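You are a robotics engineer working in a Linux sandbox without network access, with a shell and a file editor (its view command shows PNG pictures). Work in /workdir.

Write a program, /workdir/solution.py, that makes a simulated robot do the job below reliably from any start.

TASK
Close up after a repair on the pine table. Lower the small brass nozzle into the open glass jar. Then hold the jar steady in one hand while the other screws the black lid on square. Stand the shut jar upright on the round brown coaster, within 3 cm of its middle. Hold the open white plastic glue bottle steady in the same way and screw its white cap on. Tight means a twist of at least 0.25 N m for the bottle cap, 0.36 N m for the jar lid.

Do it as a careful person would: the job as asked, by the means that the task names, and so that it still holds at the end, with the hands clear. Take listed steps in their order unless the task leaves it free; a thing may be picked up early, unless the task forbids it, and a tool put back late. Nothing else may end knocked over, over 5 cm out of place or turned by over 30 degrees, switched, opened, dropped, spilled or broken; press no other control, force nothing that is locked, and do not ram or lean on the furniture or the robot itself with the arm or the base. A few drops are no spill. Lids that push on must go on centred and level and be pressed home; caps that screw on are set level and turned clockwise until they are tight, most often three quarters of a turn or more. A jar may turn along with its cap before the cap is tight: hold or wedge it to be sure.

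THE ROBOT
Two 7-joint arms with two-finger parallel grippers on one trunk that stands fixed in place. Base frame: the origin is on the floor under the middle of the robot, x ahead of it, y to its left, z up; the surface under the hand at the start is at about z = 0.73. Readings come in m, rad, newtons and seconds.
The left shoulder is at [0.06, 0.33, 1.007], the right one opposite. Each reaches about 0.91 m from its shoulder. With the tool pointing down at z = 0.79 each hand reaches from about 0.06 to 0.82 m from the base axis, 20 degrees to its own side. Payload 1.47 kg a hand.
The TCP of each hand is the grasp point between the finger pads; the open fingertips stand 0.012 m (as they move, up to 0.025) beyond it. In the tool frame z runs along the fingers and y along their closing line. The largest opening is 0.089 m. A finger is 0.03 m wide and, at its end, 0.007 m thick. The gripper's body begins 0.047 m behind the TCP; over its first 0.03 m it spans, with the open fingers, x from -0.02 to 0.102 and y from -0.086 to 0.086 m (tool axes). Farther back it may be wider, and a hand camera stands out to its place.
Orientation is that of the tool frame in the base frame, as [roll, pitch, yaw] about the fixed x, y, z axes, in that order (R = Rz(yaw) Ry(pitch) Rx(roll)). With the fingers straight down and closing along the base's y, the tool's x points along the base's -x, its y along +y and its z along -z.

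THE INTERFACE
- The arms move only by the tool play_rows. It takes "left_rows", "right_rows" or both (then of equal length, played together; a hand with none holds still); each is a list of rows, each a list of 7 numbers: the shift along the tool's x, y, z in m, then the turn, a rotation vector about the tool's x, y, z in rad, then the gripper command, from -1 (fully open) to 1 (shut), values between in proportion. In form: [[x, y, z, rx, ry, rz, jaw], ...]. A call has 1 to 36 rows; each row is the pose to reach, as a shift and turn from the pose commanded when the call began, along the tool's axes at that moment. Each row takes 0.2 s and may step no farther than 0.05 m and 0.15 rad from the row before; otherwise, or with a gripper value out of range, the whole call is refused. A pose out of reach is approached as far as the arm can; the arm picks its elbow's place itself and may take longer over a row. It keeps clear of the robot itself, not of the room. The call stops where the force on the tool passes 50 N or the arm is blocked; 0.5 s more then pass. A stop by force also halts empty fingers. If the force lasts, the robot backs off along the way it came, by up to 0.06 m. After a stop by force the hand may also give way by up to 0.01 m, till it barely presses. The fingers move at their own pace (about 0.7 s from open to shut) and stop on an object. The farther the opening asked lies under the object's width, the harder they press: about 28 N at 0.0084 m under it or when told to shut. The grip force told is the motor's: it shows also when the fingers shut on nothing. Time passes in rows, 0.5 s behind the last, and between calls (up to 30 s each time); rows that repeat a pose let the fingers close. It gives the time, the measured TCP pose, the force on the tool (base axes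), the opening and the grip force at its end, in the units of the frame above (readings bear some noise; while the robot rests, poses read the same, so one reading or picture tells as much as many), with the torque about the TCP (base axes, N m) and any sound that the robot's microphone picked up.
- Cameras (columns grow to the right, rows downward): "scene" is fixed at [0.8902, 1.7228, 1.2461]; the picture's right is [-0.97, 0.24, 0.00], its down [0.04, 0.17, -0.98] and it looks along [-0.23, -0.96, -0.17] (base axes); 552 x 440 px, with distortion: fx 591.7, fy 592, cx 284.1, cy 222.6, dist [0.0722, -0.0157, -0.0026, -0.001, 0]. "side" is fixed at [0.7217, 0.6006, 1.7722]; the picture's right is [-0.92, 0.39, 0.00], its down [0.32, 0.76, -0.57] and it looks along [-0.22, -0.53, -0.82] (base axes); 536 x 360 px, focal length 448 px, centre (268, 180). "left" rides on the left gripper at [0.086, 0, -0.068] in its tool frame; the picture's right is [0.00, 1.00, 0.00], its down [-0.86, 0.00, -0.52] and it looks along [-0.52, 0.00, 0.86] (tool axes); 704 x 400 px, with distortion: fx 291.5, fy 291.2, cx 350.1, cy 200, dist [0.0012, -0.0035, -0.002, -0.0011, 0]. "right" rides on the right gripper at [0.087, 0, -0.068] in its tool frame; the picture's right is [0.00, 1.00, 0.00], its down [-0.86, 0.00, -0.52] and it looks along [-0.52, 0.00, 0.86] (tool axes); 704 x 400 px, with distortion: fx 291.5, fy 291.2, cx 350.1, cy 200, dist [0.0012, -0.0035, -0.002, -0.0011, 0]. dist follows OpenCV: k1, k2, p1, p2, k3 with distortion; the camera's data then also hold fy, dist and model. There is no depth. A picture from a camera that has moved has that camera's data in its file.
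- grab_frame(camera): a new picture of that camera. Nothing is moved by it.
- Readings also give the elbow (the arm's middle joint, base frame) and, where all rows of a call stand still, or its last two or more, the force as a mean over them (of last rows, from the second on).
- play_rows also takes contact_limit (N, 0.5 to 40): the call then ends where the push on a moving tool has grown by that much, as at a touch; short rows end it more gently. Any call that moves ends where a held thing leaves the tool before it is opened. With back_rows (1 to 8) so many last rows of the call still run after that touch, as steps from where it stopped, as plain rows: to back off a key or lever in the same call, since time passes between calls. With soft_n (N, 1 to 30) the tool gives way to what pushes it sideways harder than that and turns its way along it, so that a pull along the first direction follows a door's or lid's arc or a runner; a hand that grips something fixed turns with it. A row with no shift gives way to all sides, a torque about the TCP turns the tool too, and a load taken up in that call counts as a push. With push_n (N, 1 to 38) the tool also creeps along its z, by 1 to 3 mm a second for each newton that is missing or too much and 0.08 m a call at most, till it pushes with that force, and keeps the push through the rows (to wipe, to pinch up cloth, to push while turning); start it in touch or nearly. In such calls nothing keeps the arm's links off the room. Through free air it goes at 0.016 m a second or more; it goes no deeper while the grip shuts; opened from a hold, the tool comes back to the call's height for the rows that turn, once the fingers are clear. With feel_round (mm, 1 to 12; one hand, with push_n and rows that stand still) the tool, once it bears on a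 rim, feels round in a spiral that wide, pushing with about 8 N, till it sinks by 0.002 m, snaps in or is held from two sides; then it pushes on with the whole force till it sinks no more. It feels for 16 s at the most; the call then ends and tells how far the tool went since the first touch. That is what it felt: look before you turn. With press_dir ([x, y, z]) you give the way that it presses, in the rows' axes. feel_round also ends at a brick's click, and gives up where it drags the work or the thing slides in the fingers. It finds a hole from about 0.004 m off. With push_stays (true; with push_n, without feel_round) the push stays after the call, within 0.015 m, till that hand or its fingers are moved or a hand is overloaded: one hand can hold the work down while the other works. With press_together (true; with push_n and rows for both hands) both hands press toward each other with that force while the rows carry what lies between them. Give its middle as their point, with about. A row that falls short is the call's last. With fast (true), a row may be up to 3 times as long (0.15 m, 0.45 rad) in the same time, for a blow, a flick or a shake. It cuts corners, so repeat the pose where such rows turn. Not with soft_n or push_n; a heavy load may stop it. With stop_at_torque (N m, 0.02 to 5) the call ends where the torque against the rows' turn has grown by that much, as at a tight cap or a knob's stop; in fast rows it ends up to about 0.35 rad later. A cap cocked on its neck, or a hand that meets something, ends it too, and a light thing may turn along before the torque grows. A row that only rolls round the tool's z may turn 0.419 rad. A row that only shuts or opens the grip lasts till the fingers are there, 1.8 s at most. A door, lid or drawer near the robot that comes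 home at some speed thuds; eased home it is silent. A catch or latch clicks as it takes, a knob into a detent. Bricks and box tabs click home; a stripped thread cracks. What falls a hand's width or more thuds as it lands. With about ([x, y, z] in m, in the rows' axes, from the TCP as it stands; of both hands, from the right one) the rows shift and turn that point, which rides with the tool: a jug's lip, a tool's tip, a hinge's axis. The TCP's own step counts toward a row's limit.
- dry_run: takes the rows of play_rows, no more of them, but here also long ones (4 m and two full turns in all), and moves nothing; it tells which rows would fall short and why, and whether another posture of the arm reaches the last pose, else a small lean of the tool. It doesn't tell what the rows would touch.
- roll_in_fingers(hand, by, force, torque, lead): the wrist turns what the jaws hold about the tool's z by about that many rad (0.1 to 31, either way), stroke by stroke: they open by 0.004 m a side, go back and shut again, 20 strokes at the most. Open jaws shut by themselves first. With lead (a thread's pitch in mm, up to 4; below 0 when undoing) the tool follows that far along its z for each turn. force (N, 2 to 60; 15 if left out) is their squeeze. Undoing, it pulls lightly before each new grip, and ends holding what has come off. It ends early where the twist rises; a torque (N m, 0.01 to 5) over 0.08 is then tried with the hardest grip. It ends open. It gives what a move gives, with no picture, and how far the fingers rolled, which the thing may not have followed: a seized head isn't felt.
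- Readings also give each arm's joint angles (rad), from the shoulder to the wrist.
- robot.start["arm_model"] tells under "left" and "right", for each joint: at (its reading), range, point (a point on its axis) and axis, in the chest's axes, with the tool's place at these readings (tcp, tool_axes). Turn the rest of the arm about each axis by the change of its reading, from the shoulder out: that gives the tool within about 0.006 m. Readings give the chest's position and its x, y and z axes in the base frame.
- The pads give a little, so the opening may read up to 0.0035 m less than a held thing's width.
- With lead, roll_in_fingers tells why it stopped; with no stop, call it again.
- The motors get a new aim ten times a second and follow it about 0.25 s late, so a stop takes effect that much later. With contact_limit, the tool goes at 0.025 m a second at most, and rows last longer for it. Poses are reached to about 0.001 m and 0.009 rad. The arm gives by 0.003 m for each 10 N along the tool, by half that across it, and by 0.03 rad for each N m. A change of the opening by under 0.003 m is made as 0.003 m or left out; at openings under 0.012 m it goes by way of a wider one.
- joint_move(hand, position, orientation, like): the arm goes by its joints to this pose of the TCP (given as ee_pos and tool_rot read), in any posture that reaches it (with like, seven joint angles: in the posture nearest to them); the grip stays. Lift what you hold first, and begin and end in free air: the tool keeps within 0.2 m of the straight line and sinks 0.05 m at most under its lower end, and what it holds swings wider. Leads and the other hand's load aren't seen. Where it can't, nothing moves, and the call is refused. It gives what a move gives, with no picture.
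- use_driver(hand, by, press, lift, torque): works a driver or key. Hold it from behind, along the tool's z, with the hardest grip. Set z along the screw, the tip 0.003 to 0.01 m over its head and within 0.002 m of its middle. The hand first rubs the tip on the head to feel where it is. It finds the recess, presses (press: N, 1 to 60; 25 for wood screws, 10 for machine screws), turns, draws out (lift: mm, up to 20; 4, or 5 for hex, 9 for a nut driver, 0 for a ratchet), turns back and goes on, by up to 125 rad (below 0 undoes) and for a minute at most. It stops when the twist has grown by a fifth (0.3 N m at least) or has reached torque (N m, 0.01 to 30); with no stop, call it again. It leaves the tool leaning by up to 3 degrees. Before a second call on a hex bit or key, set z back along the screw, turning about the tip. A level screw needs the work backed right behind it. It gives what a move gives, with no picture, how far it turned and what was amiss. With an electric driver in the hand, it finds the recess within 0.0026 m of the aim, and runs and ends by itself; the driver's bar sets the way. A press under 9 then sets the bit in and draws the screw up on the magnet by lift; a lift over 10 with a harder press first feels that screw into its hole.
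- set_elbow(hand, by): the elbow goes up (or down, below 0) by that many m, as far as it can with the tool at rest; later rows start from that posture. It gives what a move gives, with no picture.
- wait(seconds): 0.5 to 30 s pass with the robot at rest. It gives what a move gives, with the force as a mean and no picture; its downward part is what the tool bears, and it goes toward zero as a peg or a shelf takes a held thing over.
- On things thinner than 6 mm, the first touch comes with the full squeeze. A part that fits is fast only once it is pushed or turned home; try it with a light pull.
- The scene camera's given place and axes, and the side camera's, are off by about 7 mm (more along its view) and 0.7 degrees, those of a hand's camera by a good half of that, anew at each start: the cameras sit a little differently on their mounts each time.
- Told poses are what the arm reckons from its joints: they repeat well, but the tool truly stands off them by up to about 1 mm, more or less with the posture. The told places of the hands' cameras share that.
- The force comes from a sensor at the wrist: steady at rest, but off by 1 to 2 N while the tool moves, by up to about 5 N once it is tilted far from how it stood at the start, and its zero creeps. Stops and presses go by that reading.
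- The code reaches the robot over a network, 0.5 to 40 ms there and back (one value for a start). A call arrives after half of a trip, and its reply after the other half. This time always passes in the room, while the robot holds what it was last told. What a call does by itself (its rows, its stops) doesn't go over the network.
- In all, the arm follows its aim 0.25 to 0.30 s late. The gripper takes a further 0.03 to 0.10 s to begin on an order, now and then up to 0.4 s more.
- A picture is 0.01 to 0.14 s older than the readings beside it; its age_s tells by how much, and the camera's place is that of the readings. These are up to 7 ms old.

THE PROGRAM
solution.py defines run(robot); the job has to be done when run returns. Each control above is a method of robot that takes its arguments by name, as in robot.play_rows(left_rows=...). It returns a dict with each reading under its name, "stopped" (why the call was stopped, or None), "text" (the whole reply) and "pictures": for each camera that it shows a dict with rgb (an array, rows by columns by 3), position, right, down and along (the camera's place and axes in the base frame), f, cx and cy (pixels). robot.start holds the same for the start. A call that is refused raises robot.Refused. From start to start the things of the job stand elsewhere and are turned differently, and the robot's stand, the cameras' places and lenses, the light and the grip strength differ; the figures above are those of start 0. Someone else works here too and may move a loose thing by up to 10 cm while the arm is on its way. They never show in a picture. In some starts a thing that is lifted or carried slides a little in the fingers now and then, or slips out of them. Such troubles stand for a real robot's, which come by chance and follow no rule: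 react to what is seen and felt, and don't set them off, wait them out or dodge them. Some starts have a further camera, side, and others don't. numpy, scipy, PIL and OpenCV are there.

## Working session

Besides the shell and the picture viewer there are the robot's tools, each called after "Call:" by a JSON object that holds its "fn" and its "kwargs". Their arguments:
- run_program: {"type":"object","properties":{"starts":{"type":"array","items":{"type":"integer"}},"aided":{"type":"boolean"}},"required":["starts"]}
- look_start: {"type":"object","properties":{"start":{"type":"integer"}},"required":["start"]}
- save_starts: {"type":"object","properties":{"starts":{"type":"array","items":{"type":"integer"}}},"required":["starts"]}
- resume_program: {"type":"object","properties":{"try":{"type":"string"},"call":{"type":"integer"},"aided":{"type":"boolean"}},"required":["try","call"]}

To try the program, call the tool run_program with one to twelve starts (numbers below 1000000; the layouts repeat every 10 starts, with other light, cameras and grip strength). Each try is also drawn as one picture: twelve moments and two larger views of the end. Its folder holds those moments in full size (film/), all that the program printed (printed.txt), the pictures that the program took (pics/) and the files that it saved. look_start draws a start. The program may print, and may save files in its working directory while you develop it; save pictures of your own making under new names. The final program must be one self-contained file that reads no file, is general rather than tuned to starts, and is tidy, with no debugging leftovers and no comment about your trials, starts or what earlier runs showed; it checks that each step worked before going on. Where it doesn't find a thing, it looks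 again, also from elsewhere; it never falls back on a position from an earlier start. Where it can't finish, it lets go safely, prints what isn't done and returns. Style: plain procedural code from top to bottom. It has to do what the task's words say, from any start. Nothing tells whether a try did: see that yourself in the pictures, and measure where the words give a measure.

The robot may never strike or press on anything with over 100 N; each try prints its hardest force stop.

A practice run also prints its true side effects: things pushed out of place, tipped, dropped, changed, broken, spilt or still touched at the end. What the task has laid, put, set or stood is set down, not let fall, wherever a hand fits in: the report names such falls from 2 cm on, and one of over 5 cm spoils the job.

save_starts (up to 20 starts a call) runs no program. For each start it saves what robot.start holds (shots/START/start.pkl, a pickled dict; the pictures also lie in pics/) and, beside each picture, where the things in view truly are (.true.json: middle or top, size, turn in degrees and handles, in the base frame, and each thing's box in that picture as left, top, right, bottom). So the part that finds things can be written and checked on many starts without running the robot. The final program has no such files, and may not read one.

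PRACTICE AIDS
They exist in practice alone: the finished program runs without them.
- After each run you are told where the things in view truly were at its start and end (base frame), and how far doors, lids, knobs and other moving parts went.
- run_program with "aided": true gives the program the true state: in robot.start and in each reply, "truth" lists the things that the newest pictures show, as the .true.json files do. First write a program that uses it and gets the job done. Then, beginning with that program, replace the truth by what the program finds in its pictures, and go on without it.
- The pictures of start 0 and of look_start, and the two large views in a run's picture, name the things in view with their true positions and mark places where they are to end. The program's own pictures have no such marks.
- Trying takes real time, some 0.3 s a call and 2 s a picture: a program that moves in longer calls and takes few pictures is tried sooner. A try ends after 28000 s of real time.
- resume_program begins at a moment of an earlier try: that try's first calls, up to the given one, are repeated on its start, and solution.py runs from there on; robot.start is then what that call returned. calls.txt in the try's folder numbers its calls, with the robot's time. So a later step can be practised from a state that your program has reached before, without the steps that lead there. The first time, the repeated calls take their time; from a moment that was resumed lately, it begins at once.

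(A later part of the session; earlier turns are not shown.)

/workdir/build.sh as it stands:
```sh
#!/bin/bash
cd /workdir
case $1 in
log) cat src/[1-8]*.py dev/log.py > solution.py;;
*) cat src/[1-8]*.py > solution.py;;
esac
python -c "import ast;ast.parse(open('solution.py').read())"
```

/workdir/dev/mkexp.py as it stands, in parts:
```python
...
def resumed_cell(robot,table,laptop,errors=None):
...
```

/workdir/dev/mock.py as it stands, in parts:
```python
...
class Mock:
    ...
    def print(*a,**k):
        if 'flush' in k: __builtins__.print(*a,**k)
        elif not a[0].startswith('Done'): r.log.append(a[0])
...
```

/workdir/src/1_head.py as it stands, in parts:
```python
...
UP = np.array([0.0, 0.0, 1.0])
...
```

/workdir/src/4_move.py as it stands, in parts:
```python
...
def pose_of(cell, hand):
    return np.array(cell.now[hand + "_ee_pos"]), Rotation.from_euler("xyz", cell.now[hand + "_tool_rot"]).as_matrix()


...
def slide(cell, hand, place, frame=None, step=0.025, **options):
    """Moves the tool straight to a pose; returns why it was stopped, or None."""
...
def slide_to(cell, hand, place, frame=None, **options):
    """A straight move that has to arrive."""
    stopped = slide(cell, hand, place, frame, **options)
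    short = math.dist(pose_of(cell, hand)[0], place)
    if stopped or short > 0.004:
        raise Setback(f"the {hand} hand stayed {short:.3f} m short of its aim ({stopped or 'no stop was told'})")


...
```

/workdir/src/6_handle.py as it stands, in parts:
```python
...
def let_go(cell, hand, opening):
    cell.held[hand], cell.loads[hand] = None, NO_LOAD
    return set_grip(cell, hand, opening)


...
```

```bash
cd /workdir && cat dev/log.py dev/mkexp.py dev/x1.py dev/l.sh dev/v0.py; nproc; free -g
```

```text
def _wrap():
    import pickle, time
    NAMES={'spray nozzle':'nozzle','jar of fittings':'jar','coaster':'coaster','wood glue bottle':'bottle','bottle cap':'cap','jar lid':'lid'}
    SHOTS=[]; TRUTH={}; TAG=['']
    g=globals(); depth=[0]
    def tr(r):
        t={NAMES[t['name']]:t for t in r.get('truth',[]) if t['name'] in NAMES}
        for n in t:
            if n in TRUTH and (math.dist(t[n]['centre'],TRUTH[n]['centre'])>0.004 or abs(t[n]['tilt']-TRUTH[n]['tilt'])>4): print('      TRUE',n,TRUTH[n]['centre'],'->',t[n]['centre'],'tilt',t[n]['tilt'])
        TRUTH.update(t); return t
    def told(cell,names):
        out=[]
        for n in names:
            f=cell.things.get(n)
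            if f is None: out.append(n+' MISSING'); continue
            e=f' err {((f.foot[:2]-TRUTH[n]["centre"][:2])*1000).round(1)}' if n in TRUTH else ''
            out.append(f'{f.kind} {f.foot.round(4)[:2]} s{f.score:.2f}/{f.share:.1f}{e}')
        return '; '.join(out)
    def take_view(cell,camera):
        r=cell.robot.grab_frame(camera=camera); seen=list(tr(r))
        SHOTS.append(dict(tag=TAG[0],cam=camera,pic=r['pictures'][camera],truth=dict(TRUTH),seen=seen,held=dict(cell.held),loads=dict(cell.loads),error=cell.eyes[camera].error.copy(),room=vars(cell.room),
                          things={n:dict(vars(t)) for n,t in cell.things.items()},state={k:v for k,v in cell.now.items() if k not in('pictures','truth','arm_model','text')}))
        return make_view(cell,camera,r['pictures'][camera])
    g['take_view']=take_view
    def wrap(name):
        f=g[name]
        def w(cell,*a,**k):
            tag=' '.join(str(x) if isinstance(x,str) else getattr(x,'__name__','') for x in a).strip()
            t=time.process_time(); depth[0]+=1
            if name in('survey','look_at'): TAG[0]=a[1] if a else name
            before={n:t.foot for n,t in cell.things.items()}
            try:
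                r=f(cell,*a,**k)
                return r
            except Setback as e:
                r='!!'; raise
            finally:
                depth[0]-=1; h=next((x for x in a if isinstance(x,str) and x in HANDS),None) or next((x.hand for x in a if hasattr(x,'hand')),None); n=cell.now
                x=locals().get('r'); x=round(float(x),4) if isinstance(x,(float,np.floating)) else x if isinstance(x,(str,bool)) else len(x) if isinstance(x,list) else 'None' if x is None and name=='look_at' else ''
                more=f" p={n[h+'_ee_pos']} F={n[h+'_contact_force']} Tz={n[h+'_ft_torque'][2]} o={n[h+'_opening']} {(n['stopped'] or '')[:70]}" if h else ''
                if name=='look_at': more=f' #{len(SHOTS)-1} '+told(cell,[a[1]]+[m for m in before if m!=a[1] and math.dist(before[m],cell.things[m].foot)>0])
                if name=='sort_out': more=f' #{len(SHOTS)-1} '+told(cell,cell.kinds)
                if name=='calibrate': more=f' {(cell.eyes[h].error*1000).round(1)} '+told(cell,cell.kinds)
                if name=='find_room': more=f' table {cell.room.table[0].round(3)[:2]} laptop {cell.room.laptop[0].round(3)[:2]}'
                print(f"[{n['time']:.0f}] {' '*depth[0]}{name} {tag} -> {x} cpu {time.process_time()-t:.1f}{more}")
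        w.__name__=name; g[name]=w
    for n in 'find_room survey sort_out look_at look_around calibrate reach grasp take set_down set_on regrip screw back_out touch_down squeeze let_go hold_options shifting_options nozzle_options put_aside'.split(): wrap(n)
    p=g['play']
    def play(cell,hand,steps,**o):
        q0=joints_of(cell,hand); r=p(cell,hand,steps,**o); last=np.array(steps[-1],float)
        if abs(last[5])>0.04 or 'push_n' in o:
            print(f"[{r['time']:.0f}]      turn {last[5]:.2f} {o} z={r[hand+'_ee_pos'][2]} yaw={r[hand+'_tool_rot'][2]} F={r[hand+'_contact_force']} T={r[hand+'_ft_torque']} To={r[OTHER[hand]+'_ft_torque'][2]} {(r['stopped'] or '')[:80]}")
        odd={k:v for k,v in r.items() if 'heard' in k or 'reach' in k or 'short' in k or 'felt' in k or 'feel' in k or 'sound' in k}
        if odd: print('      ',odd)
        if 'feel_round' in o: print('      FEEL',[l for l in r['text'].split(chr(10)) if 'first touch' in l or l.startswith('stopped')])
        return r
    g['play']=play
    pt=g['pass_through']
    def pass_through(cell,hand,route):
        for q in route:
            q0=joints_of(cell,hand); t=cell.now['time']
            try: ok=pt(cell,hand,[q])
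            except Setback: print(f"[{cell.now['time']:.0f}]   JM SETBACK",hand,'to',cell.now[hand+'_ee_pos'],cell.now['stopped']); raise
            if not ok:
                print('   JM FAIL',hand,'from',q0.round(3).tolist(),'to',q.round(3).tolist(),'got',cell.now[hand+'_joint angles'],'other',cell.now[OTHER[hand]+'_joint angles'],'gap',clearance(cell,hand,between(q0,q)).min().round(3)); return False
            off=np.abs(joints_of(cell,hand)-q).max(); dt=cell.now['time']-t
            print(f"[{cell.now['time']:.0f}]        jm {hand} move {np.abs(q-q0).max():.2f} off {off:.2f} dt {dt:.1f} p={cell.now[hand+'_ee_pos']}",*( ['from',q0.round(3).tolist(),'to',q.round(3).tolist(),'got',cell.now[hand+'_joint angles']] if off>0.1 else []))
        return True
    g['pass_through']=pass_through
    run0=g['run']
    def run(robot):
        import io,sys
        out=sys.stdout; buf=sys.stdout=io.StringIO(); tr(robot.start)
        try: run0(robot)
        finally:
            pickle.dump(SHOTS,open('shots.pkl','wb')); sys.stdout=out; open('log.txt','w').write(buf.getvalue())
            print('\n'.join(l[:200] for l in buf.getvalue().split('\n') if l.startswith(('Setback','Not done')) or ' screw ' in l[:16] or 'FEEL' in l))
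    g['run']=run
_wrap()
"""python dev/mkexp.py body.py : solution.py = src + log + a cell for resumed tries + body"""
import sys,glob,pickle
sys.path.insert(0,'/workdir/dev')
from common import load
S=load(0)
keep={k:S[k] for k in ('arm_model','chest position','left_joint angles','right_joint angles')}
src=''.join(open(f).read() for f in sorted(glob.glob('/workdir/src/[1-8]*.py')))
src+=f'''

START0={keep!r}
def resumed_cell(robot,table,laptop,errors=None):
    now=dict(robot.start); robot.start.update({{k:v for k,v in START0.items()}})
    cell=SimpleNamespace(robot=robot,now=now,random=np.random.default_rng(1),arms={{h:make_arm(START0,h) for h in HANDS}},
        grips={{h:0.0 if now[h+'_gripper_force']>10 else now[h+'_opening'] for h in HANDS}},loads=dict.fromkeys(HANDS,NO_LOAD),held=dict.fromkeys(HANDS),parked=dict.fromkeys(HANDS),
        calibrated=list(HANDS),things={{}},done=set(),kinds={{n:[n] for n in ("lid","bottle","jar","coaster","cap","nozzle")}})
    cell.kinds["nozzle"].append("lying nozzle"); cell.steps=[1]
    cell.eyes={{h:SimpleNamespace(place=np.array([.086,0,-.068]),view=np.array([-.516,0,.857]),error=np.array(errors[h])/1000 if errors else np.zeros(6)) for h in HANDS}}
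    cell.room=make_room_model(on_table(table),np.eye(3),on_table(laptop),np.eye(3))
    return cell
'''
open('/workdir/solution.py','w').write(src+open(sys.argv[1]).read()+open('/workdir/dev/log.py').read())

def run(robot):
    cell=resumed_cell(robot,(0.60,-0.017),(0.655,-0.037))
    for n,p in dict(jar=(.439,-.212),bottle=(.268,.131)).items(): cell.things[n]=SimpleNamespace(kind=n,foot=on_table(p),turn=0)
    def go(q):
        (tcp,),(tool,),_=forward(cell.arms['left'],np.array(q))
        try:
            r=note(cell,robot.joint_move(hand='left',position=tcp.tolist(),like=list(q),orientation=Rotation.from_matrix(tool).as_euler('xyz').tolist())); print('Setback ok',q,r['left_joint angles'],r['stopped']); return True
        except robot.Refused as e: print('Setback REFUSED',q,tcp.round(3)); print('Setback',e)
    a=np.array([1.306,-0.906,-0.951,2.48,1.656,-0.51,0.354])
    route=free_route(cell,'left',a,300)
    for q in route: go(q.round(3).tolist())
    go([1.103,-0.966,-0.859,2.453,0.902,0.249,0.333]); go([1.018,-1.013,-0.818,2.437,0.521,0.608,0.317])
#!/bin/bash
grep -v " jm " /workdir/runs/$1/log.txt | grep -v "${2:-      turn\|let_go\|back_out\|squeeze\|touch_down\|regrip\|reach \|survey }" | cut -c1-${3:-300}
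import sys,time,glob,pickle,os; sys.path.insert(0,'/workdir/dev')
from common import load,truth
for f in sorted(glob.glob('/workdir/src/[1-8]*.py')): exec(compile(open(f).read(),f,'exec'))
np.set_printoptions(precision=4,suppress=True,linewidth=200)
S0=load(0); ARMS={h:make_arm(S0,h) for h in HANDS}; _SH={}
def shots(run):
    if run not in _SH: _SH[run]=pickle.load(open(glob.glob(f'/workdir/runs/{run}_*/shots.pkl')[0],'rb'))
    return _SH[run]
def case(tag):
    run,k=tag.split(':')[:2]; s=shots(run)[int(k)]
    cell=SimpleNamespace(now=s['state'],arms=ARMS,loads=s['loads'],eyes={h:SimpleNamespace(error=s['error']) for h in HANDS},room=SimpleNamespace(**s['room']),things={n:SimpleNamespace(**t) for n,t in s['things'].items()})
    return cell,make_view(cell,s['cam'],s['pic']),s
def sheet(t,n,sc=1):
    t=list(t)
    while len(t)%n: t.append(t[0]*0)
    im=np.vstack([np.hstack(t[k:k+n]) for k in range(0,len(t),n)]); cv2.imwrite('/workdir/dev/a.png',cv2.resize(im,None,fx=sc,fy=sc,interpolation=cv2.INTER_AREA))
def show(tags,n=4,size=400,kind=None,zoom=1,gamma=0.7,reach=0.016):
    t=[]
    for tag in tags:
        cell,v,s=case(tag); name=(tag.split(':')+[s['tag']])[2]; kd=kind or (cell.things[name].kind if name in cell.things else name)
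        c=on_table(s['truth'][name]['centre']) if name in s['truth'] else cell.things[name].foot
        if name in cell.things: c[2]=cell.things[name].foot[2]
        f=find(cell,[v],[kd],c,reach); v=uncluttered(v,kd)
        top=f.foot+{'bottle':.11}.get(name,level_of(kd))*UP; u,w,z=pixels(v,top); h=291/z*{'coaster':.09,'nozzle':.035,'cap':.035,'bottle':.06}.get(name,.05)/zoom; H=size/2; sc=H/h
        lens=np.array([[v.focal[0],0,v.middle[0]],[0,v.focal[1],v.middle[1]],[0,0,1]]); rgb=cv2.undistort(s['pic']['rgb'],lens,np.array(s['pic']['dist'],float))[:,:,::-1].copy()
        rgb=((rgb/255.)**gamma*255).astype('u1'); m=np.isnan(v.planes[0]); rgb[m]=rgb[m]//2+(40,0,40)
        im=cv2.warpAffine(rgb,np.array([[sc,0,H-sc*u],[0,sc,H-sc*w]]),(size,size),flags=cv2.INTER_CUBIC)
        for part in EDGES[kd]:
            p,_=outline(part,f.turn,f.foot+part.points.mean(0)-v.place)
            for a,b,d in zip(*pixels(v,f.foot+p)): cv2.circle(im,(int(round(H+sc*(a-u))),int(round(H+sc*(b-w)))),1,(0,255,0),-1)
        cv2.putText(im,f'{tag} {f.score:.2f} {f.share:.2f} {((f.foot-c)[:2]*1000).round(1)}',(4,14),0,.45,(0,255,255),1); t.append(im)
    sheet(t,n)
if __name__=='__main__' and len(sys.argv)>1: exec(sys.argv[1])
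2
               total        used        free      shared  buff/cache   available
Mem:               3           0           3           0           0           3
Swap:              0           0           0
```

Call:
{"fn": "resume_program", "kwargs": {"try": "014_start4", "call": 42}}

```text
start 4: the program ran to its end; ended at 82 s after 4 calls; force stops 0; side effects: none; picture: runs/015_start4/film.png
truly, at the start (base frame, m): spray nozzle middle [0.265, -0.21, 0.751], turned 150.0 degrees; jar of fittings middle [0.439, -0.212, 0.779], turned 108.0 degrees; coaster middle [0.82, -0.385, 0.734], turned 165.0 degrees; wood glue bottle middle [0.268, 0.131, 0.799], turned -12.0 degrees; jar lid middle [0.305, 0.0, 0.737], turned -90.0 degrees; bottle cap middle [0.305, 0.2, 0.738], turned -90.0 degrees; laptop space bar middle [0.627, 0.002, 0.747], slid to -0.0 (shut 0.0, open 0.002); laptop x key middle [0.645, 0.069, 0.747], slid to -0.0 (shut 0.0, open 0.002); laptop c key middle [0.645, 0.05, 0.747], slid to -0.0 (shut 0.0, open 0.002); laptop z key middle [0.645, 0.088, 0.747], slid to -0.0 (shut 0.0, open 0.002); laptop v key middle [0.646, 0.031, 0.747], slid to -0.0 (shut 0.0, open 0.002); laptop b key middle [0.646, 0.012, 0.747], slid to -0.0 (shut 0.0, open 0.002); laptop n key middle [0.646, -0.007, 0.747], slid to -0.0 (shut 0.0, open 0.002); laptop m key middle [0.647, -0.026, 0.747], slid to -0.0 (shut 0.0, open 0.002); laptop d key middle [0.664, 0.055, 0.747], slid to -0.0 (shut 0.0, open 0.002); laptop s key middle [0.664, 0.074, 0.747], slid to -0.0 (shut 0.0, open 0.002)
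truly, at the end (base frame, m): spray nozzle middle [0.379, -0.242, 0.739], turned 34.0 degrees; jar of fittings middle [0.439, -0.212, 0.779], turned 108.0 degrees; coaster middle [0.82, -0.385, 0.734], turned 165.0 degrees; wood glue bottle middle [0.268, 0.131, 0.799], turned -12.0 degrees; jar lid middle [0.305, 0.0, 0.737], turned -90.0 degrees; laptop slash key middle [0.648, -0.083, 0.747], slid to -0.0 (shut 0.0, open 0.002); laptop stop key middle [0.647, -0.064, 0.747], slid to -0.0 (shut 0.0, open 0.002); laptop enter key middle [0.667, -0.109, 0.747], slid to -0.0 (shut 0.0, open 0.002); laptop comma key middle [0.647, -0.045, 0.747], slid to -0.0 (shut 0.0, open 0.002); laptop semicolon key middle [0.667, -0.078, 0.747], slid to -0.0 (shut 0.0, open 0.002); laptop space bar middle [0.627, 0.002, 0.747], slid to -0.0 (shut 0.0, open 0.002); laptop m key middle [0.647, -0.026, 0.747], slid to -0.0 (shut 0.0, open 0.002); laptop l key middle [0.666, -0.059, 0.747], slid to -0.0 (shut 0.0, open 0.002); laptop middle [0.655, -0.037, 0.738], turned -89.0 degrees; laptop n key middle [0.646, -0.007, 0.747], slid to -0.0 (shut 0.0, open 0.002); laptop k key middle [0.666, -0.04, 0.747], slid to -0.0 (shut 0.0, open 0.002)
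truly, parts that move: laptop space bar slides from 0 (shut) to 2 (open) mm: -0 at the start, -0 to -0 on the way, -0 at the end; laptop x key slides from 0 (shut) to 2 (open) mm: -0 at the start, -0 to -0 on the way, -0 at the end; laptop c key slides from 0 (shut) to 2 (open) mm: -0 at the start, -0 to -0 on the way, -0 at the end; laptop z key slides from 0 (shut) to 2 (open) mm: -0 at the start, -0 to -0 on the way, -0 at the end; laptop v key slides from 0 (shut) to 2 (open) mm: -0 at the start, -0 to -0 on the way, -0 at the end; laptop b key slides from 0 (shut) to 2 (open) mm: -0 at the start, -0 to -0 on the way, -0 at the end; laptop n key slides from 0 (shut) to 2 (open) mm: -0 at the start, -0 to -0 on the way, -0 at the end; laptop m key slides from 0 (shut) to 2 (open) mm: -0 at the start, -0 to -0 on the way, -0 at the end
Setback ok [0.71, -0.862, -0.674, 2.461, 0.686, 0.485, 1.287] [0.684, -0.843, -0.66, 2.452, 0.719, 0.508, 1.267] None
Setback ok [1.306, -0.906, -0.951, 2.48, 1.656, -0.51, 0.354] [1.26, -0.862, -0.937, 2.475, 1.703, -0.45, 0.325] None
Setback ok [1.103, -0.966, -0.859, 2.453, 0.902, 0.249, 0.333] [1.093, -0.955, -0.853, 2.449, 0.932, 0.262, 0.312] None
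Setback ok [1.018, -1.013, -0.818, 2.437, 0.521, 0.608, 0.317] [0.929, -0.934, -0.777, 2.423, 0.675, 0.667, 0.208] None
```

```bash
cd /workdir && ./build.sh log; ls runs/014_start4 runs/014_start4/film | head -40; dev/l.sh 014_start4 "      turn\|regrip" 260 | head -70
```

```text
runs/014_start4:
calls.txt
film
film.png
log.txt
pics
printed.txt
shots.pkl
solution.py

runs/014_start4/film:
00_0s.png
01_29s.png
02_59s.png
03_88s.png
04_119s.png
05_156s.png
06_209s.png
07_265s.png
08_330s.png
09_434s.png
10_540s.png
11_641s.png
[0] find_room  -> 0.4266 cpu 1.5 table [ 0.527 -0.012] laptop [ 0.658 -0.035]
[14]  find_room  -> 0.4139 cpu 2.8 table [ 0.533 -0.017] laptop [ 0.658 -0.037]
[14]  sort_out  ->  cpu 4.3 #2 lid [0.3068 0.0021] s0.85/2.0 err [1.8 2.1]; bottle [0.2694 0.1326] s0.77/1.3 err [1.4 1.6]; jar [ 0.4385 -0.2083] s0.89/2.7 err [-0.5  3.7]; coaster [ 0.8178 -0.3888] s0.71/1.0 err [-2.2 -3.8]; cap [0.3081 0.2011] s0.80/2.0 err 
[26]   look_at left jar ->  cpu 0.3 #3 jar [ 0.4391 -0.2107] s0.76/1.0 err [0.1 1.3]
[29]   look_at left jar ->  cpu 0.2 #4 jar [ 0.4368 -0.2131] s0.75/1.0 err [-2.2 -1.1]
[32]   look_at left jar ->  cpu 0.2 #5 jar [ 0.4398 -0.2139] s0.77/1.0 err [ 0.8 -1.9]
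[32]  calibrate left ->  cpu 2.2 [-1.1 -1.  -4.7  2.7  3.7  1.2] lid [0.3041 0.0004] s0.85/2.0 err [-0.9  0.4]; bottle [0.2681 0.1298] s0.77/1.3 err [ 0.1 -1.2]; jar [ 0.4386 -0.2128] s0.77/1.0 err [-0.4 -0.8]; coaster [ 0.8178 -0.3888] s0.71/1.0 err [-2.2 -3.
[40]   look_at right jar ->  cpu 0.2 #6 jar [ 0.4413 -0.2131] s0.77/1.0 err [ 2.3 -1.1]
[46]   look_at right jar ->  cpu 0.2 #7 jar [ 0.4415 -0.2094] s0.72/1.0 err [2.5 2.6]
[49]   look_at right jar ->  cpu 0.2 #8 jar [ 0.4381 -0.2116] s0.77/1.0 err [-0.9  0.4]
[49]  calibrate right ->  cpu 2.3 [-1.3 -1.   0.6 -3.4 -0.9  3.7] lid [ 0.307  -0.0009] s0.85/2.0 err [ 2.  -0.9]; bottle [0.2681 0.1298] s0.77/1.3 err [ 0.1 -1.2]; jar [ 0.4403 -0.2114] s0.77/1.0 err [1.3 0.6]; coaster [ 0.8178 -0.3888] s0.71/1.0 err [-2.2 -3
[49] survey  ->  cpu 12.6
Next: lower the nozzle into the jar.
[49]  nozzle_options nozzle -> 34 cpu 1.3
[55]  look_at right nozzle ->  cpu 0.2 #9 nozzle [ 0.2652 -0.2096] s0.68/1.0 err [0.2 0.4]
[61]  touch_down right -> 0.0 cpu 0.0 p=[0.2653, -0.2101, 0.827] F=[-0.2, 0.4, -0.5] Tz=0.0 o=0.0441 
[61]  look_at right nozzle ->  cpu 0.2 #10 nozzle [ 0.265  -0.2087] s0.66/1.0 err [-0.   1.3]
[64] reach nozzle nozzle_options ->  cpu 1.8
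[68]   touch_down right -> 0.0005 cpu 0.0 p=[0.2649, -0.2093, 0.7775] F=[-0.3, 0.5, -0.5] Tz=-0.01 o=0.0441 
[72]   squeeze right nozzle ->  cpu 0.0 p=[0.2648, -0.2095, 0.7768] F=[-0.4, 0.2, -0.3] Tz=-0.01 o=0.015 
[72]  grasp nozzle ->  cpu 0.0 p=[0.2648, -0.2095, 0.7768] F=[-0.4, 0.2, -0.3] Tz=-0.01 o=0.015 
[73] take nozzle ->  cpu 0.0 p=[0.2643, -0.2081, 0.8271] F=[-0.1, 0.3, -0.8] Tz=0.0 o=0.015 
[75]   JM SETBACK right to [0.3217, -0.2101, 0.8657] stopped (right hand): the held thing left the tool; the commanded pose is now the measured one
[75] reach jar mouth_options right -> !! cpu 0.9 p=[0.3217, -0.2101, 0.8657] F=[-0.1, 0.4, -0.3] Tz=-0.01 o=0.0 stopped (right hand): the held thing left the tool; the commanded pose
Setback: the nozzle slipped out of the right hand.
[77] let_go right -> 0.0119 cpu 0.0 p=[0.3217, -0.2101, 0.8657] F=[0.0, 0.3, -0.4] Tz=-0.01 o=0.0119 
      TRUE nozzle [0.265, -0.21, 0.751] -> [0.379, -0.242, 0.739] tilt 101
[88]  sort_out  ->  cpu 3.6 #13 lid [3.05e-01 1.00e-04] s0.86/2.0 err [0.  0.1]; bottle [0.268  0.1301] s0.76/1.4 err [ 0.  -0.9]; jar [ 0.4395 -0.2116] s0.80/1.7 err [0.5 0.4]; coaster [ 0.8211 -0.3854] s0.72/1.0 err [ 1.1 -0.4]; cap [0.306  0.2009] s0.79/2.0
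[88] survey  ->  cpu 4.6
Next: lower the nozzle into the jar.
[94]  nozzle_options nozzle -> 8 cpu 1.0
[106]  look_at right nozzle ->  cpu 0.3 #14 lying nozzle [ 0.3853 -0.2466] s0.49/1.0 err [ 6.3 -4.6]
[114]  touch_down right -> 0.0002 cpu 0.0 p=[0.3683, -0.2313, 0.8112] F=[-0.5, 0.2, -0.4] Tz=0.02 o=0.0444 
[114]  look_at right nozzle ->  cpu 0.3 #15 lying nozzle [ 0.3839 -0.2435] s0.65/1.0 err [ 4.9 -1.5]
[117] reach nozzle nozzle_options ->  cpu 4.4
[121]   touch_down right -> -0.0001 cpu 0.0 p=[0.3668, -0.2286, 0.7609] F=[-0.3, 0.4, -0.2] Tz=0.0 o=0.0444 
[122]   squeeze right nozzle ->  cpu 0.0 p=[0.3669, -0.2286, 0.7609] F=[-0.3, 0.5, -0.1] Tz=0.01 o=0.0241 
[122]  grasp nozzle ->  cpu 0.0 p=[0.3669, -0.2286, 0.7609] F=[-0.3, 0.5, -0.1] Tz=0.01 o=0.0241 
[124] take nozzle ->  cpu 0.0 p=[0.3666, -0.2287, 0.8108] F=[-0.7, 0.1, -0.4] Tz=0.03 o=0.0241 
      TRUE nozzle [0.379, -0.242, 0.739] -> [0.442, -0.211, 0.914] tilt 161
[134]  look_at right jar ->  cpu 0.2 #16 jar [ 0.44   -0.2111] s0.73/1.0 err [1.  0.9]
[138]  touch_down right -> 0.0002 cpu 0.0 p=[0.4324, -0.2156, 0.9055] F=[-0.5, 0.4, -0.9] Tz=-0.01 o=0.0241 
      TRUE nozzle [0.442, -0.211, 0.914] -> [0.442, -0.211, 0.879] tilt 161
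[138]  look_at right jar ->  cpu 0.2 #17 jar [ 0.4398 -0.2113] s0.73/0.9 err [0.8 0.7]
[139] reach jar mouth_options right ->  cpu 3.0 p=[0.4325, -0.2156, 0.9057] F=[-0.5, 0.6, -0.9] Tz=-0.02 o=0.0241 
[142] touch_down right -> -0.0005 cpu 0.0 p=[0.4325, -0.2156, 0.8568] F=[-0.5, 0.4, -0.8] Tz=-0.02 o=0.0241 
[144] let_go right -> 0.0297 cpu 0.0 p=[0.4325, -0.2156, 0.8567] F=[-0.5, 0.4, -0.4] Tz=-0.02 o=0.0297 
[147] back_out  ->  cpu 0.0 p=[0.4328, -0.2156, 0.9405] F=[-0.5, 0.5, -0.8] Tz=-0.03 o=0.0 
      TRUE nozzle [0.442, -0.211, 0.879] -> [0.443, -0.207, 0.743] tilt 101
[164]  sort_out  ->  cpu 4.2 #20 lid [ 3.056e-01 -1.000e-04] s0.85/2.0 err [ 0.6 -0.1]; bottle [0.2666 0.1301] s0.70/1.2 err [-1.4 -0.9]; jar [ 0.4395 -0.2118] s0.86/2.4 err [0.5 0.2]; coaster [ 0.8208 -0.385 ] s0.72/1.0 err [0.8 0. ]; cap [0.3063 0.2004] s0.8
[164] survey  ->  cpu 5.2
Next: screw the lid on the jar.
[173]  hold_options jar -> 4 cpu 9.8
[186]  look_at left jar ->  cpu 0.3 #21 jar [ 0.4388 -0.2115] s0.77/1.0 err [-0.2  0.5]
[191]  touch_down left -> 0.0005 cpu 0.0 p=[0.4408, -0.2037, 0.8302] F=[-0.6, -0.1, 0.4] Tz=0.1 o=0.0889 
[191]  look_at left jar ->  cpu 0.2 #22 jar [ 0.4387 -0.2116] s0.77/1.0 err [-0.3  0.4]
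[193] reach jar hold_options ->  cpu 10.4
[196]  touch_down left -> 0.0002 cpu 0.0 p=[0.4408, -0.2035, 0.7899] F=[-0.2, 0.2, 0.4] Tz=0.06 o=0.0889 
[201]  squeeze left jar ->  cpu 0.0 p=[0.4408, -0.2045, 0.7899] F=[-0.6, 0.1, 0.4] Tz=0.11 o=0.0655 
[201] grasp jar ->  cpu 0.0 p=[0.4408, -0.2045, 0.7899] F=[-0.6, 0.1, 0.4] Tz=0.11 o=0.0655 
[205]  look_at right lid ->  cpu 0.3 #23 lid [0.305  0.0007] s0.75/1.0 err [0.  0.7]
[211]  touch_down right -> -0.0001 cpu 0.0 p=[0.305, 0.0002, 0.8035] F=[-0.8, 0.4, -0.6] Tz=0.0 o=0.0777 
[211]  look_at right lid ->  cpu 0.3 #24 lid [0.3056 0.0009] s0.75/1.0 err [0.6 0.9]
[214] reach lid pick_options right ->  cpu 1.3 p=[0.3057, 0.0009, 0.8033] F=[-0.8, 0.4, -0.4] Tz=0.0 o=0.0777 
[218]   touch_down right -> -0.0001 cpu 0.0 p=[0.3058, 0.0017, 0.7535] F=[-0.4, 0.3, -0.4] Tz=-0.01 o=0.0777 
[222]   squeeze right lid ->  cpu 0.0 p=[0.3054, 0.0005, 0.7545] F=[-0.6, 0.5, -0.7] Tz=0.0 o=0.0553 
[222]  grasp lid ->  cpu 0.0 p=[0.3054, 0.0005, 0.7545] F=[-0.6, 0.5, -0.7] Tz=0.0 o=0.0553 
[223] take lid ->  cpu 0.0 p=[0.3056, 0.0016, 0.804] F=[-0.4, 0.4, -0.6] Tz=0.0 o=0.0553 
      TRUE lid [0.305, 0.0, 0.737] -> [0.439, -0.212, 0.906] tilt 1
[235]  look_at right jar ->  cpu 0.2 #25 jar [ 0.4409 -0.2119] s0.54/0.9 err [2.9 1.1]
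```

```bash
cd /workdir && grep -n "JM FAIL" runs/014_start5/log.txt | head; grep -v "      turn\|regrip" runs/014_start5/log.txt | sed -n '/screw the cap/,$p' | cut -c1-260 | head -60
```

```text
186:   JM FAIL left from [1.477, -0.812, -1.033, 2.512, 2.417, -1.227, 0.386] to [1.073, -0.627, -0.694, 2.487, 1.125, -0.062, 0.142] got [1.477, -0.812, -1.033, 2.512, 2.417, -1.227, 0.386] other [0.967, 0.859, -0.295, 1.829, 2.079, 1.442, -2.618] gap 0.075
187:   JM FAIL left from [1.477, -0.812, -1.033, 2.512, 2.417, -1.227, 0.386] to [1.073, -0.627, -0.694, 2.487, 1.125, -0.062, 0.142] got [1.477, -0.812, -1.033, 2.512, 2.417, -1.227, 0.386] other [0.967, 0.859, -0.295, 1.829, 2.079, 1.442, -2.618] gap 0.075
188:   JM FAIL left from [1.477, -0.812, -1.033, 2.512, 2.417, -1.227, 0.386] to [1.202, -0.656, -0.806, 2.484, 1.061, -0.047, 0.198] got [1.477, -0.812, -1.033, 2.512, 2.417, -1.227, 0.386] other [0.967, 0.859, -0.295, 1.829, 2.079, 1.442, -2.618] gap 0.075
189:   JM FAIL left from [1.477, -0.812, -1.033, 2.512, 2.417, -1.227, 0.386] to [1.097, -0.631, -0.715, 2.486, 1.114, -0.06, 0.283] got [1.477, -0.812, -1.033, 2.512, 2.417, -1.227, 0.386] other [0.967, 0.859, -0.295, 1.829, 2.079, 1.442, -2.618] gap 0.075
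190:   JM FAIL left from [1.477, -0.812, -1.033, 2.512, 2.417, -1.227, 0.386] to [0.934, -0.614, -0.569, 2.488, 1.185, -0.068, 0.09] got [1.477, -0.812, -1.033, 2.512, 2.417, -1.227, 0.386] other [0.967, 0.859, -0.295, 1.829, 2.079, 1.442, -2.618] gap 0.075
191:   JM FAIL left from [1.477, -0.812, -1.033, 2.512, 2.417, -1.227, 0.386] to [1.073, -0.627, -0.694, 2.487, 1.125, -0.062, 0.142] got [1.477, -0.812, -1.033, 2.512, 2.417, -1.227, 0.386] other [0.967, 0.859, -0.295, 1.829, 2.079, 1.442, -2.618] gap 0.075
192:   JM FAIL left from [1.477, -0.812, -1.033, 2.512, 2.417, -1.227, 0.386] to [1.202, -0.656, -0.806, 2.484, 1.061, -0.047, 0.198] got [1.477, -0.812, -1.033, 2.512, 2.417, -1.227, 0.386] other [0.967, 0.859, -0.295, 1.829, 2.079, 1.442, -2.618] gap 0.075
193:   JM FAIL left from [1.477, -0.812, -1.033, 2.512, 2.417, -1.227, 0.386] to [1.097, -0.631, -0.715, 2.486, 1.114, -0.06, 0.283] got [1.477, -0.812, -1.033, 2.512, 2.417, -1.227, 0.386] other [0.967, 0.859, -0.295, 1.829, 2.079, 1.442, -2.618] gap 0.075
195:   JM FAIL left from [1.306, -0.906, -0.951, 2.48, 1.656, -0.51, 0.354] to [1.103, -0.966, -0.859, 2.453, 0.902, 0.249, 0.333] got [1.306, -0.906, -0.951, 2.48, 1.656, -0.51, 0.354] other [0.967, 0.859, -0.295, 1.829, 2.079, 1.442, -2.618] gap 0.119
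196:   JM FAIL left from [1.306, -0.906, -0.951, 2.48, 1.656, -0.51, 0.354] to [1.018, -1.013, -0.818, 2.437, 0.521, 0.608, 0.317] got [1.306, -0.906, -0.951, 2.48, 1.656, -0.51, 0.354] other [0.967, 0.859, -0.295, 1.829, 2.079, 1.442, -2.618] gap 0.119
Next: screw the cap on the bottle.
[369]        jm left move 1.63 off 0.02 dt 5.7 p=[0.2998, 0.4501, 1.0404]
[374]        jm right move 1.48 off 0.09 dt 4.7 p=[0.4579, -0.34, 1.1256]
[375]        jm right move 1.07 off 0.01 dt 1.9 p=[0.3719, -0.176, 1.1314]
[379]        jm right move 2.64 off 0.03 dt 3.7 p=[0.3793, -0.3803, 1.0399]
[379]  hold_options bottle -> 4 cpu 38.0
[412]        jm right move 1.76 off 0.05 dt 32.8 p=[0.4087, 0.1893, 0.9003]
[414]  look_at right bottle ->  cpu 0.1 #32 bottle [0.393  0.2359] s0.69/0.9 err [-2.   2.9]
[418]  touch_down right -> 0.0002 cpu 0.0 p=[0.3946, 0.2278, 0.8509] F=[0.1, 0.6, 0.6] Tz=0.03 o=0.0738 
[418]  look_at right bottle ->  cpu 0.1 #33 bottle [0.3929 0.2358] s0.61/0.8 err [-2.1  2.8]
[421] reach bottle hold_options ->  cpu 38.3
[425]  touch_down right -> 0.0003 cpu 0.0 p=[0.3951, 0.2282, 0.811] F=[0.2, 0.4, 0.3] Tz=0.03 o=0.0738 
[426]  squeeze right bottle ->  cpu 0.0 p=[0.3948, 0.2282, 0.8109] F=[0.2, 0.6, 0.2] Tz=0.01 o=0.0497 
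[426] grasp bottle ->  cpu 0.0 p=[0.3948, 0.2282, 0.8109] F=[0.2, 0.6, 0.2] Tz=0.01 o=0.0497 
[430]        jm left move 1.44 off 0.01 dt 3.2 p=[0.5321, 0.2682, 1.1787]
[432]        jm left move 1.44 off 0.05 dt 2.4 p=[0.2917, 0.3502, 0.8961]
[433]  look_at left cap ->  cpu 0.1 #34 cap [0.2914 0.3487] s0.74/1.0 err [ 1.4 -0.3]
[439]  touch_down left -> 0.0004 cpu 0.0 p=[0.2918, 0.3481, 0.8066] F=[0.6, 0.5, 0.9] Tz=0.01 o=0.0588 
[439]  look_at left cap ->  cpu 0.1 #35 cap [0.2907 0.3493] s0.74/1.0 err [0.7 0.3]
[442] reach cap pick_options left ->  cpu 1.1 p=[0.2907, 0.3491, 0.8065] F=[0.4, 0.8, 0.9] Tz=0.0 o=0.0588 
[446]   touch_down left -> -0.0009 cpu 0.0 p=[0.2908, 0.3497, 0.7553] F=[0.3, 0.6, 0.7] Tz=0.0 o=0.0588 
[450]   squeeze left cap ->  cpu 0.0 p=[0.2908, 0.3497, 0.7566] F=[0.6, 0.5, 0.7] Tz=0.0 o=0.0367 
[450]  grasp cap ->  cpu 0.0 p=[0.2908, 0.3497, 0.7566] F=[0.6, 0.5, 0.7] Tz=0.0 o=0.0367 
[451] take cap ->  cpu 0.0 p=[0.2905, 0.3493, 0.8064] F=[0.8, 0.5, 0.6] Tz=0.0 o=0.0367 
   JM FAIL left from [1.477, -0.812, -1.033, 2.512, 2.417, -1.227, 0.386] to [1.073, -0.627, -0.694, 2.487, 1.125, -0.062, 0.142] got [1.477, -0.812, -1.033, 2.512, 2.417, -1.227, 0.386] other [0.967, 0.859, -0.295, 1.829, 2.079, 1.442, -2.618] gap 0.075
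   JM FAIL left from [1.477, -0.812, -1.033, 2.512, 2.417, -1.227, 0.386] to [1.073, -0.627, -0.694, 2.487, 1.125, -0.062, 0.142] got [1.477, -0.812, -1.033, 2.512, 2.417, -1.227, 0.386] other [0.967, 0.859, -0.295, 1.829, 2.079, 1.442, -2.618] gap 0.075
   JM FAIL left from [1.477, -0.812, -1.033, 2.512, 2.417, -1.227, 0.386] to [1.202, -0.656, -0.806, 2.484, 1.061, -0.047, 0.198] got [1.477, -0.812, -1.033, 2.512, 2.417, -1.227, 0.386] other [0.967, 0.859, -0.295, 1.829, 2.079, 1.442, -2.618] gap 0.075
   JM FAIL left from [1.477, -0.812, -1.033, 2.512, 2.417, -1.227, 0.386] to [1.097, -0.631, -0.715, 2.486, 1.114, -0.06, 0.283] got [1.477, -0.812, -1.033, 2.512, 2.417, -1.227, 0.386] other [0.967, 0.859, -0.295, 1.829, 2.079, 1.442, -2.618] gap 0.075
   JM FAIL left from [1.477, -0.812, -1.033, 2.512, 2.417, -1.227, 0.386] to [0.934, -0.614, -0.569, 2.488, 1.185, -0.068, 0.09] got [1.477, -0.812, -1.033, 2.512, 2.417, -1.227, 0.386] other [0.967, 0.859, -0.295, 1.829, 2.079, 1.442, -2.618] gap 0.075
   JM FAIL left from [1.477, -0.812, -1.033, 2.512, 2.417, -1.227, 0.386] to [1.073, -0.627, -0.694, 2.487, 1.125, -0.062, 0.142] got [1.477, -0.812, -1.033, 2.512, 2.417, -1.227, 0.386] other [0.967, 0.859, -0.295, 1.829, 2.079, 1.442, -2.618] gap 0.075
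   JM FAIL left from [1.477, -0.812, -1.033, 2.512, 2.417, -1.227, 0.386] to [1.202, -0.656, -0.806, 2.484, 1.061, -0.047, 0.198] got [1.477, -0.812, -1.033, 2.512, 2.417, -1.227, 0.386] other [0.967, 0.859, -0.295, 1.829, 2.079, 1.442, -2.618] gap 0.075
   JM FAIL left from [1.477, -0.812, -1.033, 2.512, 2.417, -1.227, 0.386] to [1.097, -0.631, -0.715, 2.486, 1.114, -0.06, 0.283] got [1.477, -0.812, -1.033, 2.512, 2.417, -1.227, 0.386] other [0.967, 0.859, -0.295, 1.829, 2.079, 1.442, -2.618] gap 0.075
[460]        jm left move 0.76 off 0.02 dt 3.1 p=[0.5267, 0.3318, 1.031]
   JM FAIL left from [1.306, -0.906, -0.951, 2.48, 1.656, -0.51, 0.354] to [1.103, -0.966, -0.859, 2.453, 0.902, 0.249, 0.333] got [1.306, -0.906, -0.951, 2.48, 1.656, -0.51, 0.354] other [0.967, 0.859, -0.295, 1.829, 2.079, 1.442, -2.618] gap 0.119
   JM FAIL left from [1.306, -0.906, -0.951, 2.48, 1.656, -0.51, 0.354] to [1.018, -1.013, -0.818, 2.437, 0.521, 0.608, 0.317] got [1.306, -0.906, -0.951, 2.48, 1.656, -0.51, 0.354] other [0.967, 0.859, -0.295, 1.829, 2.079, 1.442, -2.618] gap 0.119
   JM FAIL left from [1.306, -0.906, -0.951, 2.48, 1.656, -0.51, 0.354] to [0.938, -0.961, -0.792, 2.445, 0.564, 0.564, 0.651] got [1.306, -0.906, -0.951, 2.48, 1.656, -0.51, 0.354] other [0.967, 0.859, -0.295, 1.829, 2.079, 1.442, -2.618] gap 0.119
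   JM FAIL left from [1.306, -0.906, -0.951, 2.48, 1.656, -0.51, 0.354] to [0.944, -0.965, -0.794, 2.444, 0.561, 0.567, -0.13] got [1.306, -0.906, -0.951, 2.48, 1.656, -0.51, 0.354] other [0.967, 0.859, -0.295, 1.829, 2.079, 1.442, -2.618] gap 0.119
   JM FAIL left from [1.306, -0.906, -0.951, 2.48, 1.656, -0.51, 0.354] to [1.089, -1.066, -0.831, 2.429, 0.485, 0.656, -0.022] got [1.306, -0.906, -0.951, 2.48, 1.656, -0.51, 0.354] other [0.967, 0.859, -0.295, 1.829, 2.079, 1.442, -2.618] gap 0.119
   JM FAIL left from [1.306, -0.906, -0.951, 2.48, 1.656, -0.51, 0.354] to [1.018, -1.013, -0.818, 2.437, 0.521, 0.608, 0.317] got [1.306, -0.906, -0.951, 2.48, 1.656, -0.51, 0.354] other [0.967, 0.859, -0.295, 1.829, 2.079, 1.442, -2.618] gap 0.119
   JM FAIL left from [1.306, -0.906, -0.951, 2.48, 1.656, -0.51, 0.354] to [0.938, -0.961, -0.792, 2.445, 0.564, 0.564, 0.651] got [1.306, -0.906, -0.951, 2.48, 1.656, -0.51, 0.354] other [0.967, 0.859, -0.295, 1.829, 2.079, 1.442, -2.618] gap 0.119
   JM FAIL left from [1.306, -0.906, -0.951, 2.48, 1.656, -0.51, 0.354] to [0.944, -0.965, -0.794, 2.444, 0.561, 0.567, -0.13] got [1.306, -0.906, -0.951, 2.48, 1.656, -0.51, 0.354] other [0.967, 0.859, -0.295, 1.829, 2.079, 1.442, -2.618] gap 0.119
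[460] reach bottle turn_options left -> !! cpu 2.8 p=[0.5267, 0.3318, 1.031] F=[0.8, 0.3, 1.1] Tz=-0.06 o=0.0367 
Setback: no clear way was found for the left arm.
[460] put_aside left -> !! cpu 0.2 p=[0.5267, 0.3318, 1.031] F=[0.8, 0.3, 1.1] Tz=-0.06 o=0.0367 
Setback: no clear posture was found.
[474] touch_down left -> 0.0199 cpu 0.0 p=[0.528, 0.3316, 0.7699] F=[0.0, 0.4, 3.2] Tz=0.0 o=0.0367 stopped in row 3 (left hand): the force on the tool changed by as much
[475] let_go left -> 0.0486 cpu 0.0 p=[0.528, 0.3317, 0.7703] F=[2.0, 0.2, 3.6] Tz=-0.11 o=0.0486 
[483] let_go right -> 0.0619 cpu 0.0 p=[0.3951, 0.228, 0.8109] F=[0.0, 0.7, 0.2] Tz=0.01 o=0.0619 
[494]        jm left move 1.73 off 0.01 dt 2.8 p=[0.5013, 0.1645, 1.1194]
[496]        jm left move 1.73 off 0.01 dt 2.7 p=[0.3313, 0.1803, 1.0476]
      TRUE cap [0.29, 0.349, 0.738] -> [0.548, 0.344, 0.748] tilt 90
[499]        jm right move 0.43 off 0.07 dt 2.4 p=[0.5225, 0.0697, 1.0655]
[502]        jm right move 1.12 off 0.05 dt 2.8 p=[0.5769, -0.1148, 1.0005]
[504]        jm right move 1.12 off 0.04 dt 2.0 p=[0.6315, -0.2864, 1.0468]
[506]        jm right move 1.35 off 0.23 dt 2.5 p=[0.5341, -0.275, 1.014] from [0.016, -0.044, 0.068, 2.072, -0.068, 0.576, 0.131] to [0.278, -0.039, -0.207, 1.962, 0.106, 1.174, -1.216] got [0.044, -0.035, 0.023, 1.958, 0.119, 1.178, -1.229]
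[508]        jm right move 1.33 off 0.48 dt 2.2 p=[0.4131, -0.2383, 1.0471] from [0.044, -0.035, 0.023, 1.958, 0.119, 1.178, -1.229] to [0.541, -0.033, -0.481, 1.852, 0.279, 1.773, -2.562] got [0.056, -0.03, -0.007, 1.852, 0.291, 1.777, -2.573]
[508]  sort_out  ->  cpu 2.8 #38 bottle [0.3942 0.233 ] s0.73/1.1 err [ 0.2 -0. ]; shut jar [ 0.6818 -0.3418] s0.70/0.9 err [-2.2  0.2]; coaster [ 0.6877 -0.3432] s0.72/0.9 err [-3.3 -2.2]; cap [ 0.6554 -0.3184] s0.60/1.0 err [ 107.4 -662.4]
[508] survey  ->  cpu 3.6
Next: screw the cap on the bottle.
[513]        jm left move 0.64 off 0.01 dt 4.6 p=[0.2997, 0.45, 1.0395]
```

```bash
cd /workdir && sed -n 36,85p runs/014_start4/calls.txt | cut -c1-200; cat dev/tools.py | head -40
```

```text
36 67.9 s play_rows
37 68.7 s play_rows
38 69.4 s play_rows
39 70.2 s play_rows
40 71.8 s play_rows
41 72.9 s play_rows
42 75.2 s joint_move
43 76.6 s play_rows
44 78.4 s play_rows
45 80.7 s joint_move
46 80.7 s grab_frame
47 83.0 s joint_move
48 83.1 s grab_frame
49 85.5 s joint_move
50 88.0 s joint_move
51 88.0 s grab_frame
52 94.1 s joint_move
53 99.0 s joint_move
54 101.3 s joint_move
55 103.3 s joint_move
56 105.0 s joint_move
57 106.5 s play_rows
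58 106.5 s grab_frame
59 112.0 s play_rows
60 113.7 s play_rows
61 113.8 s grab_frame
62 114.8 s play_rows
63 115.6 s play_rows
64 116.3 s play_rows
65 117.1 s play_rows
66 119.5 s play_rows
67 121.1 s play_rows
68 122.4 s play_rows
69 123.6 s play_rows
70 131.0 s play_rows
71 133.1 s joint_move
72 134.2 s joint_move
73 134.3 s grab_frame
74 136.2 s play_rows
75 137.8 s play_rows
76 137.8 s grab_frame
77 138.7 s play_rows
78 140.9 s play_rows
79 142.5 s play_rows
80 143.8 s play_rows
81 145.4 s play_rows
82 146.4 s play_rows
83 147.3 s play_rows
84 149.1 s play_rows
85 155.8 s joint_move

import pickle, time
def dbg(cell,tag,*hands):
    r=cell.now
    for h in hands: print(f"[{r['time']:.0f}s] {tag} {h[0]} p={r[h+'_ee_pos']} F={r[h+'_contact_force']} T={r[h+'_ft_torque']} o={r[h+'_opening']} g={r[h+'_gripper_force']} stop={r['stopped']}")
def snap(cell,cam,tag):
    r=cell.robot.grab_frame(camera=cam)
    cell.shots.append(dict(tag=tag,cam=cam,pic=r['pictures'][cam],truth=r.get('truth'),state={k:v for k,v in cell.now.items() if k not in('pictures','truth','arm_model','text')}))
    pickle.dump(cell.shots,open('shots.pkl','wb'))
    return r
NAMES={'spray nozzle':'nozzle','jar of fittings':'jar','coaster':'coaster','wood glue bottle':'bottle','bottle cap':'cap','jar lid':'lid'}
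def tr(r): return {NAMES[t['name']]:t for t in r['truth'] if t['name'] in NAMES}
def true_room(lx,ly):
    I=np.eye(3); wall=ly-0.43-0.017; back=lx+0.33
    return SimpleNamespace(boxes=[(np.array([0.5,wall-0.5,1]),I,np.array([2,.5,2])),(np.array([back+.5-0.1,0,1]),I,np.array([.5,2,2])),
      (np.array([lx,ly,TABLE]),I,np.array([.13,.185,.019])),
      (np.array([lx+.125+.032,ly,TABLE+.135]),Rotation.from_rotvec([0,0.23,0]).as_matrix(),np.array([.008,.185,.135])),
      (np.array([lx+.35,ly+.45,TABLE]),I,np.array([.2,.25,.45])),
      (np.array([-0.04,0,0.64]),I,np.array([.2,.45,.1])),(np.array([-0.11,0,1.2]),I,np.array([.035,.035,.6]))])
def top_poses(foot,rise):
    return [(foot+rise*UP,tool_frame(a),0.0) for a in np.radians(np.arange(0,360,15))]

def aided_cell(robot,lap):
    cell=SimpleNamespace(robot=robot,now=dict(robot.start),arms={h:make_arm(robot.start,h) for h in HANDS},loads={h:NO_LOAD for h in HANDS},
       grips={h:FULL_OPENING for h in HANDS},parked={h:None for h in HANDS},random=np.random.default_rng(0),room=true_room(*lap),shots=[])
    cell.things={n:SimpleNamespace(foot=on_table(t['centre']),shape=SHAPES[n]) for n,t in tr(robot.start).items()}
    return cell
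def where(cell,cam,tag,*names):
    t=tr(snap(cell,cam,tag)); print('  ',tag,*[f"{n} {t[n]['centre']} yaw {t[n]['yaw']} tilt {t[n]['tilt']} z {t[n]['foot_top_z']}" for n in names if n in t]); return t
def resumed_cell(robot,lap):
    cell=SimpleNamespace(robot=robot,now=dict(robot.start),loads={h:NO_LOAD for h in HANDS},
       grips={h:FULL_OPENING for h in HANDS},parked={h:None for h in HANDS},random=np.random.default_rng(0),room=true_room(*lap),shots=[],things={})
    return cell
```

```bash
cd /workdir && cat > dev/x2.py <<'EOF'

def run(robot):
    cell=resumed_cell(robot,(0.60,-0.017),(0.655,-0.037))
    here,tool=pose_of(cell,'right'); print('Setback tool',tool.round(3).tolist())
    centre=np.array([0.442,-0.211,0.830])
    R=Rotation.from_rotvec(np.cross(tool[:,2],-UP)/np.linalg.norm(np.cross(tool[:,2],-UP))*math.acos(-tool[2,2])).as_matrix()
    place=centre+R@(here-centre)+0.003*UP
    slide_to(cell,'right',place,R@tool,step=0.003)
    def t(tag):
        r=robot.grab_frame(camera='right'); print('Setback',tag,cell.now['right_ee_pos'],[(t['centre'],t['tilt'],t['foot_top_z']) for t in r['truth'] if 'nozzle' in t['name'] or 'jar of' in t['name']])
    t('turned')
    print('Setback',slide(cell,'right',place-0.02*UP,R@tool,step=0.001,contact_limit=2))
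    t('down')
    let_go(cell,'right',0.0297)
    t('open')
    slide(cell,'right',place+0.06*UP,R@tool)
    t('up')
EOF
python dev/mkexp.py dev/x2.py
```

```text
(no output)
```

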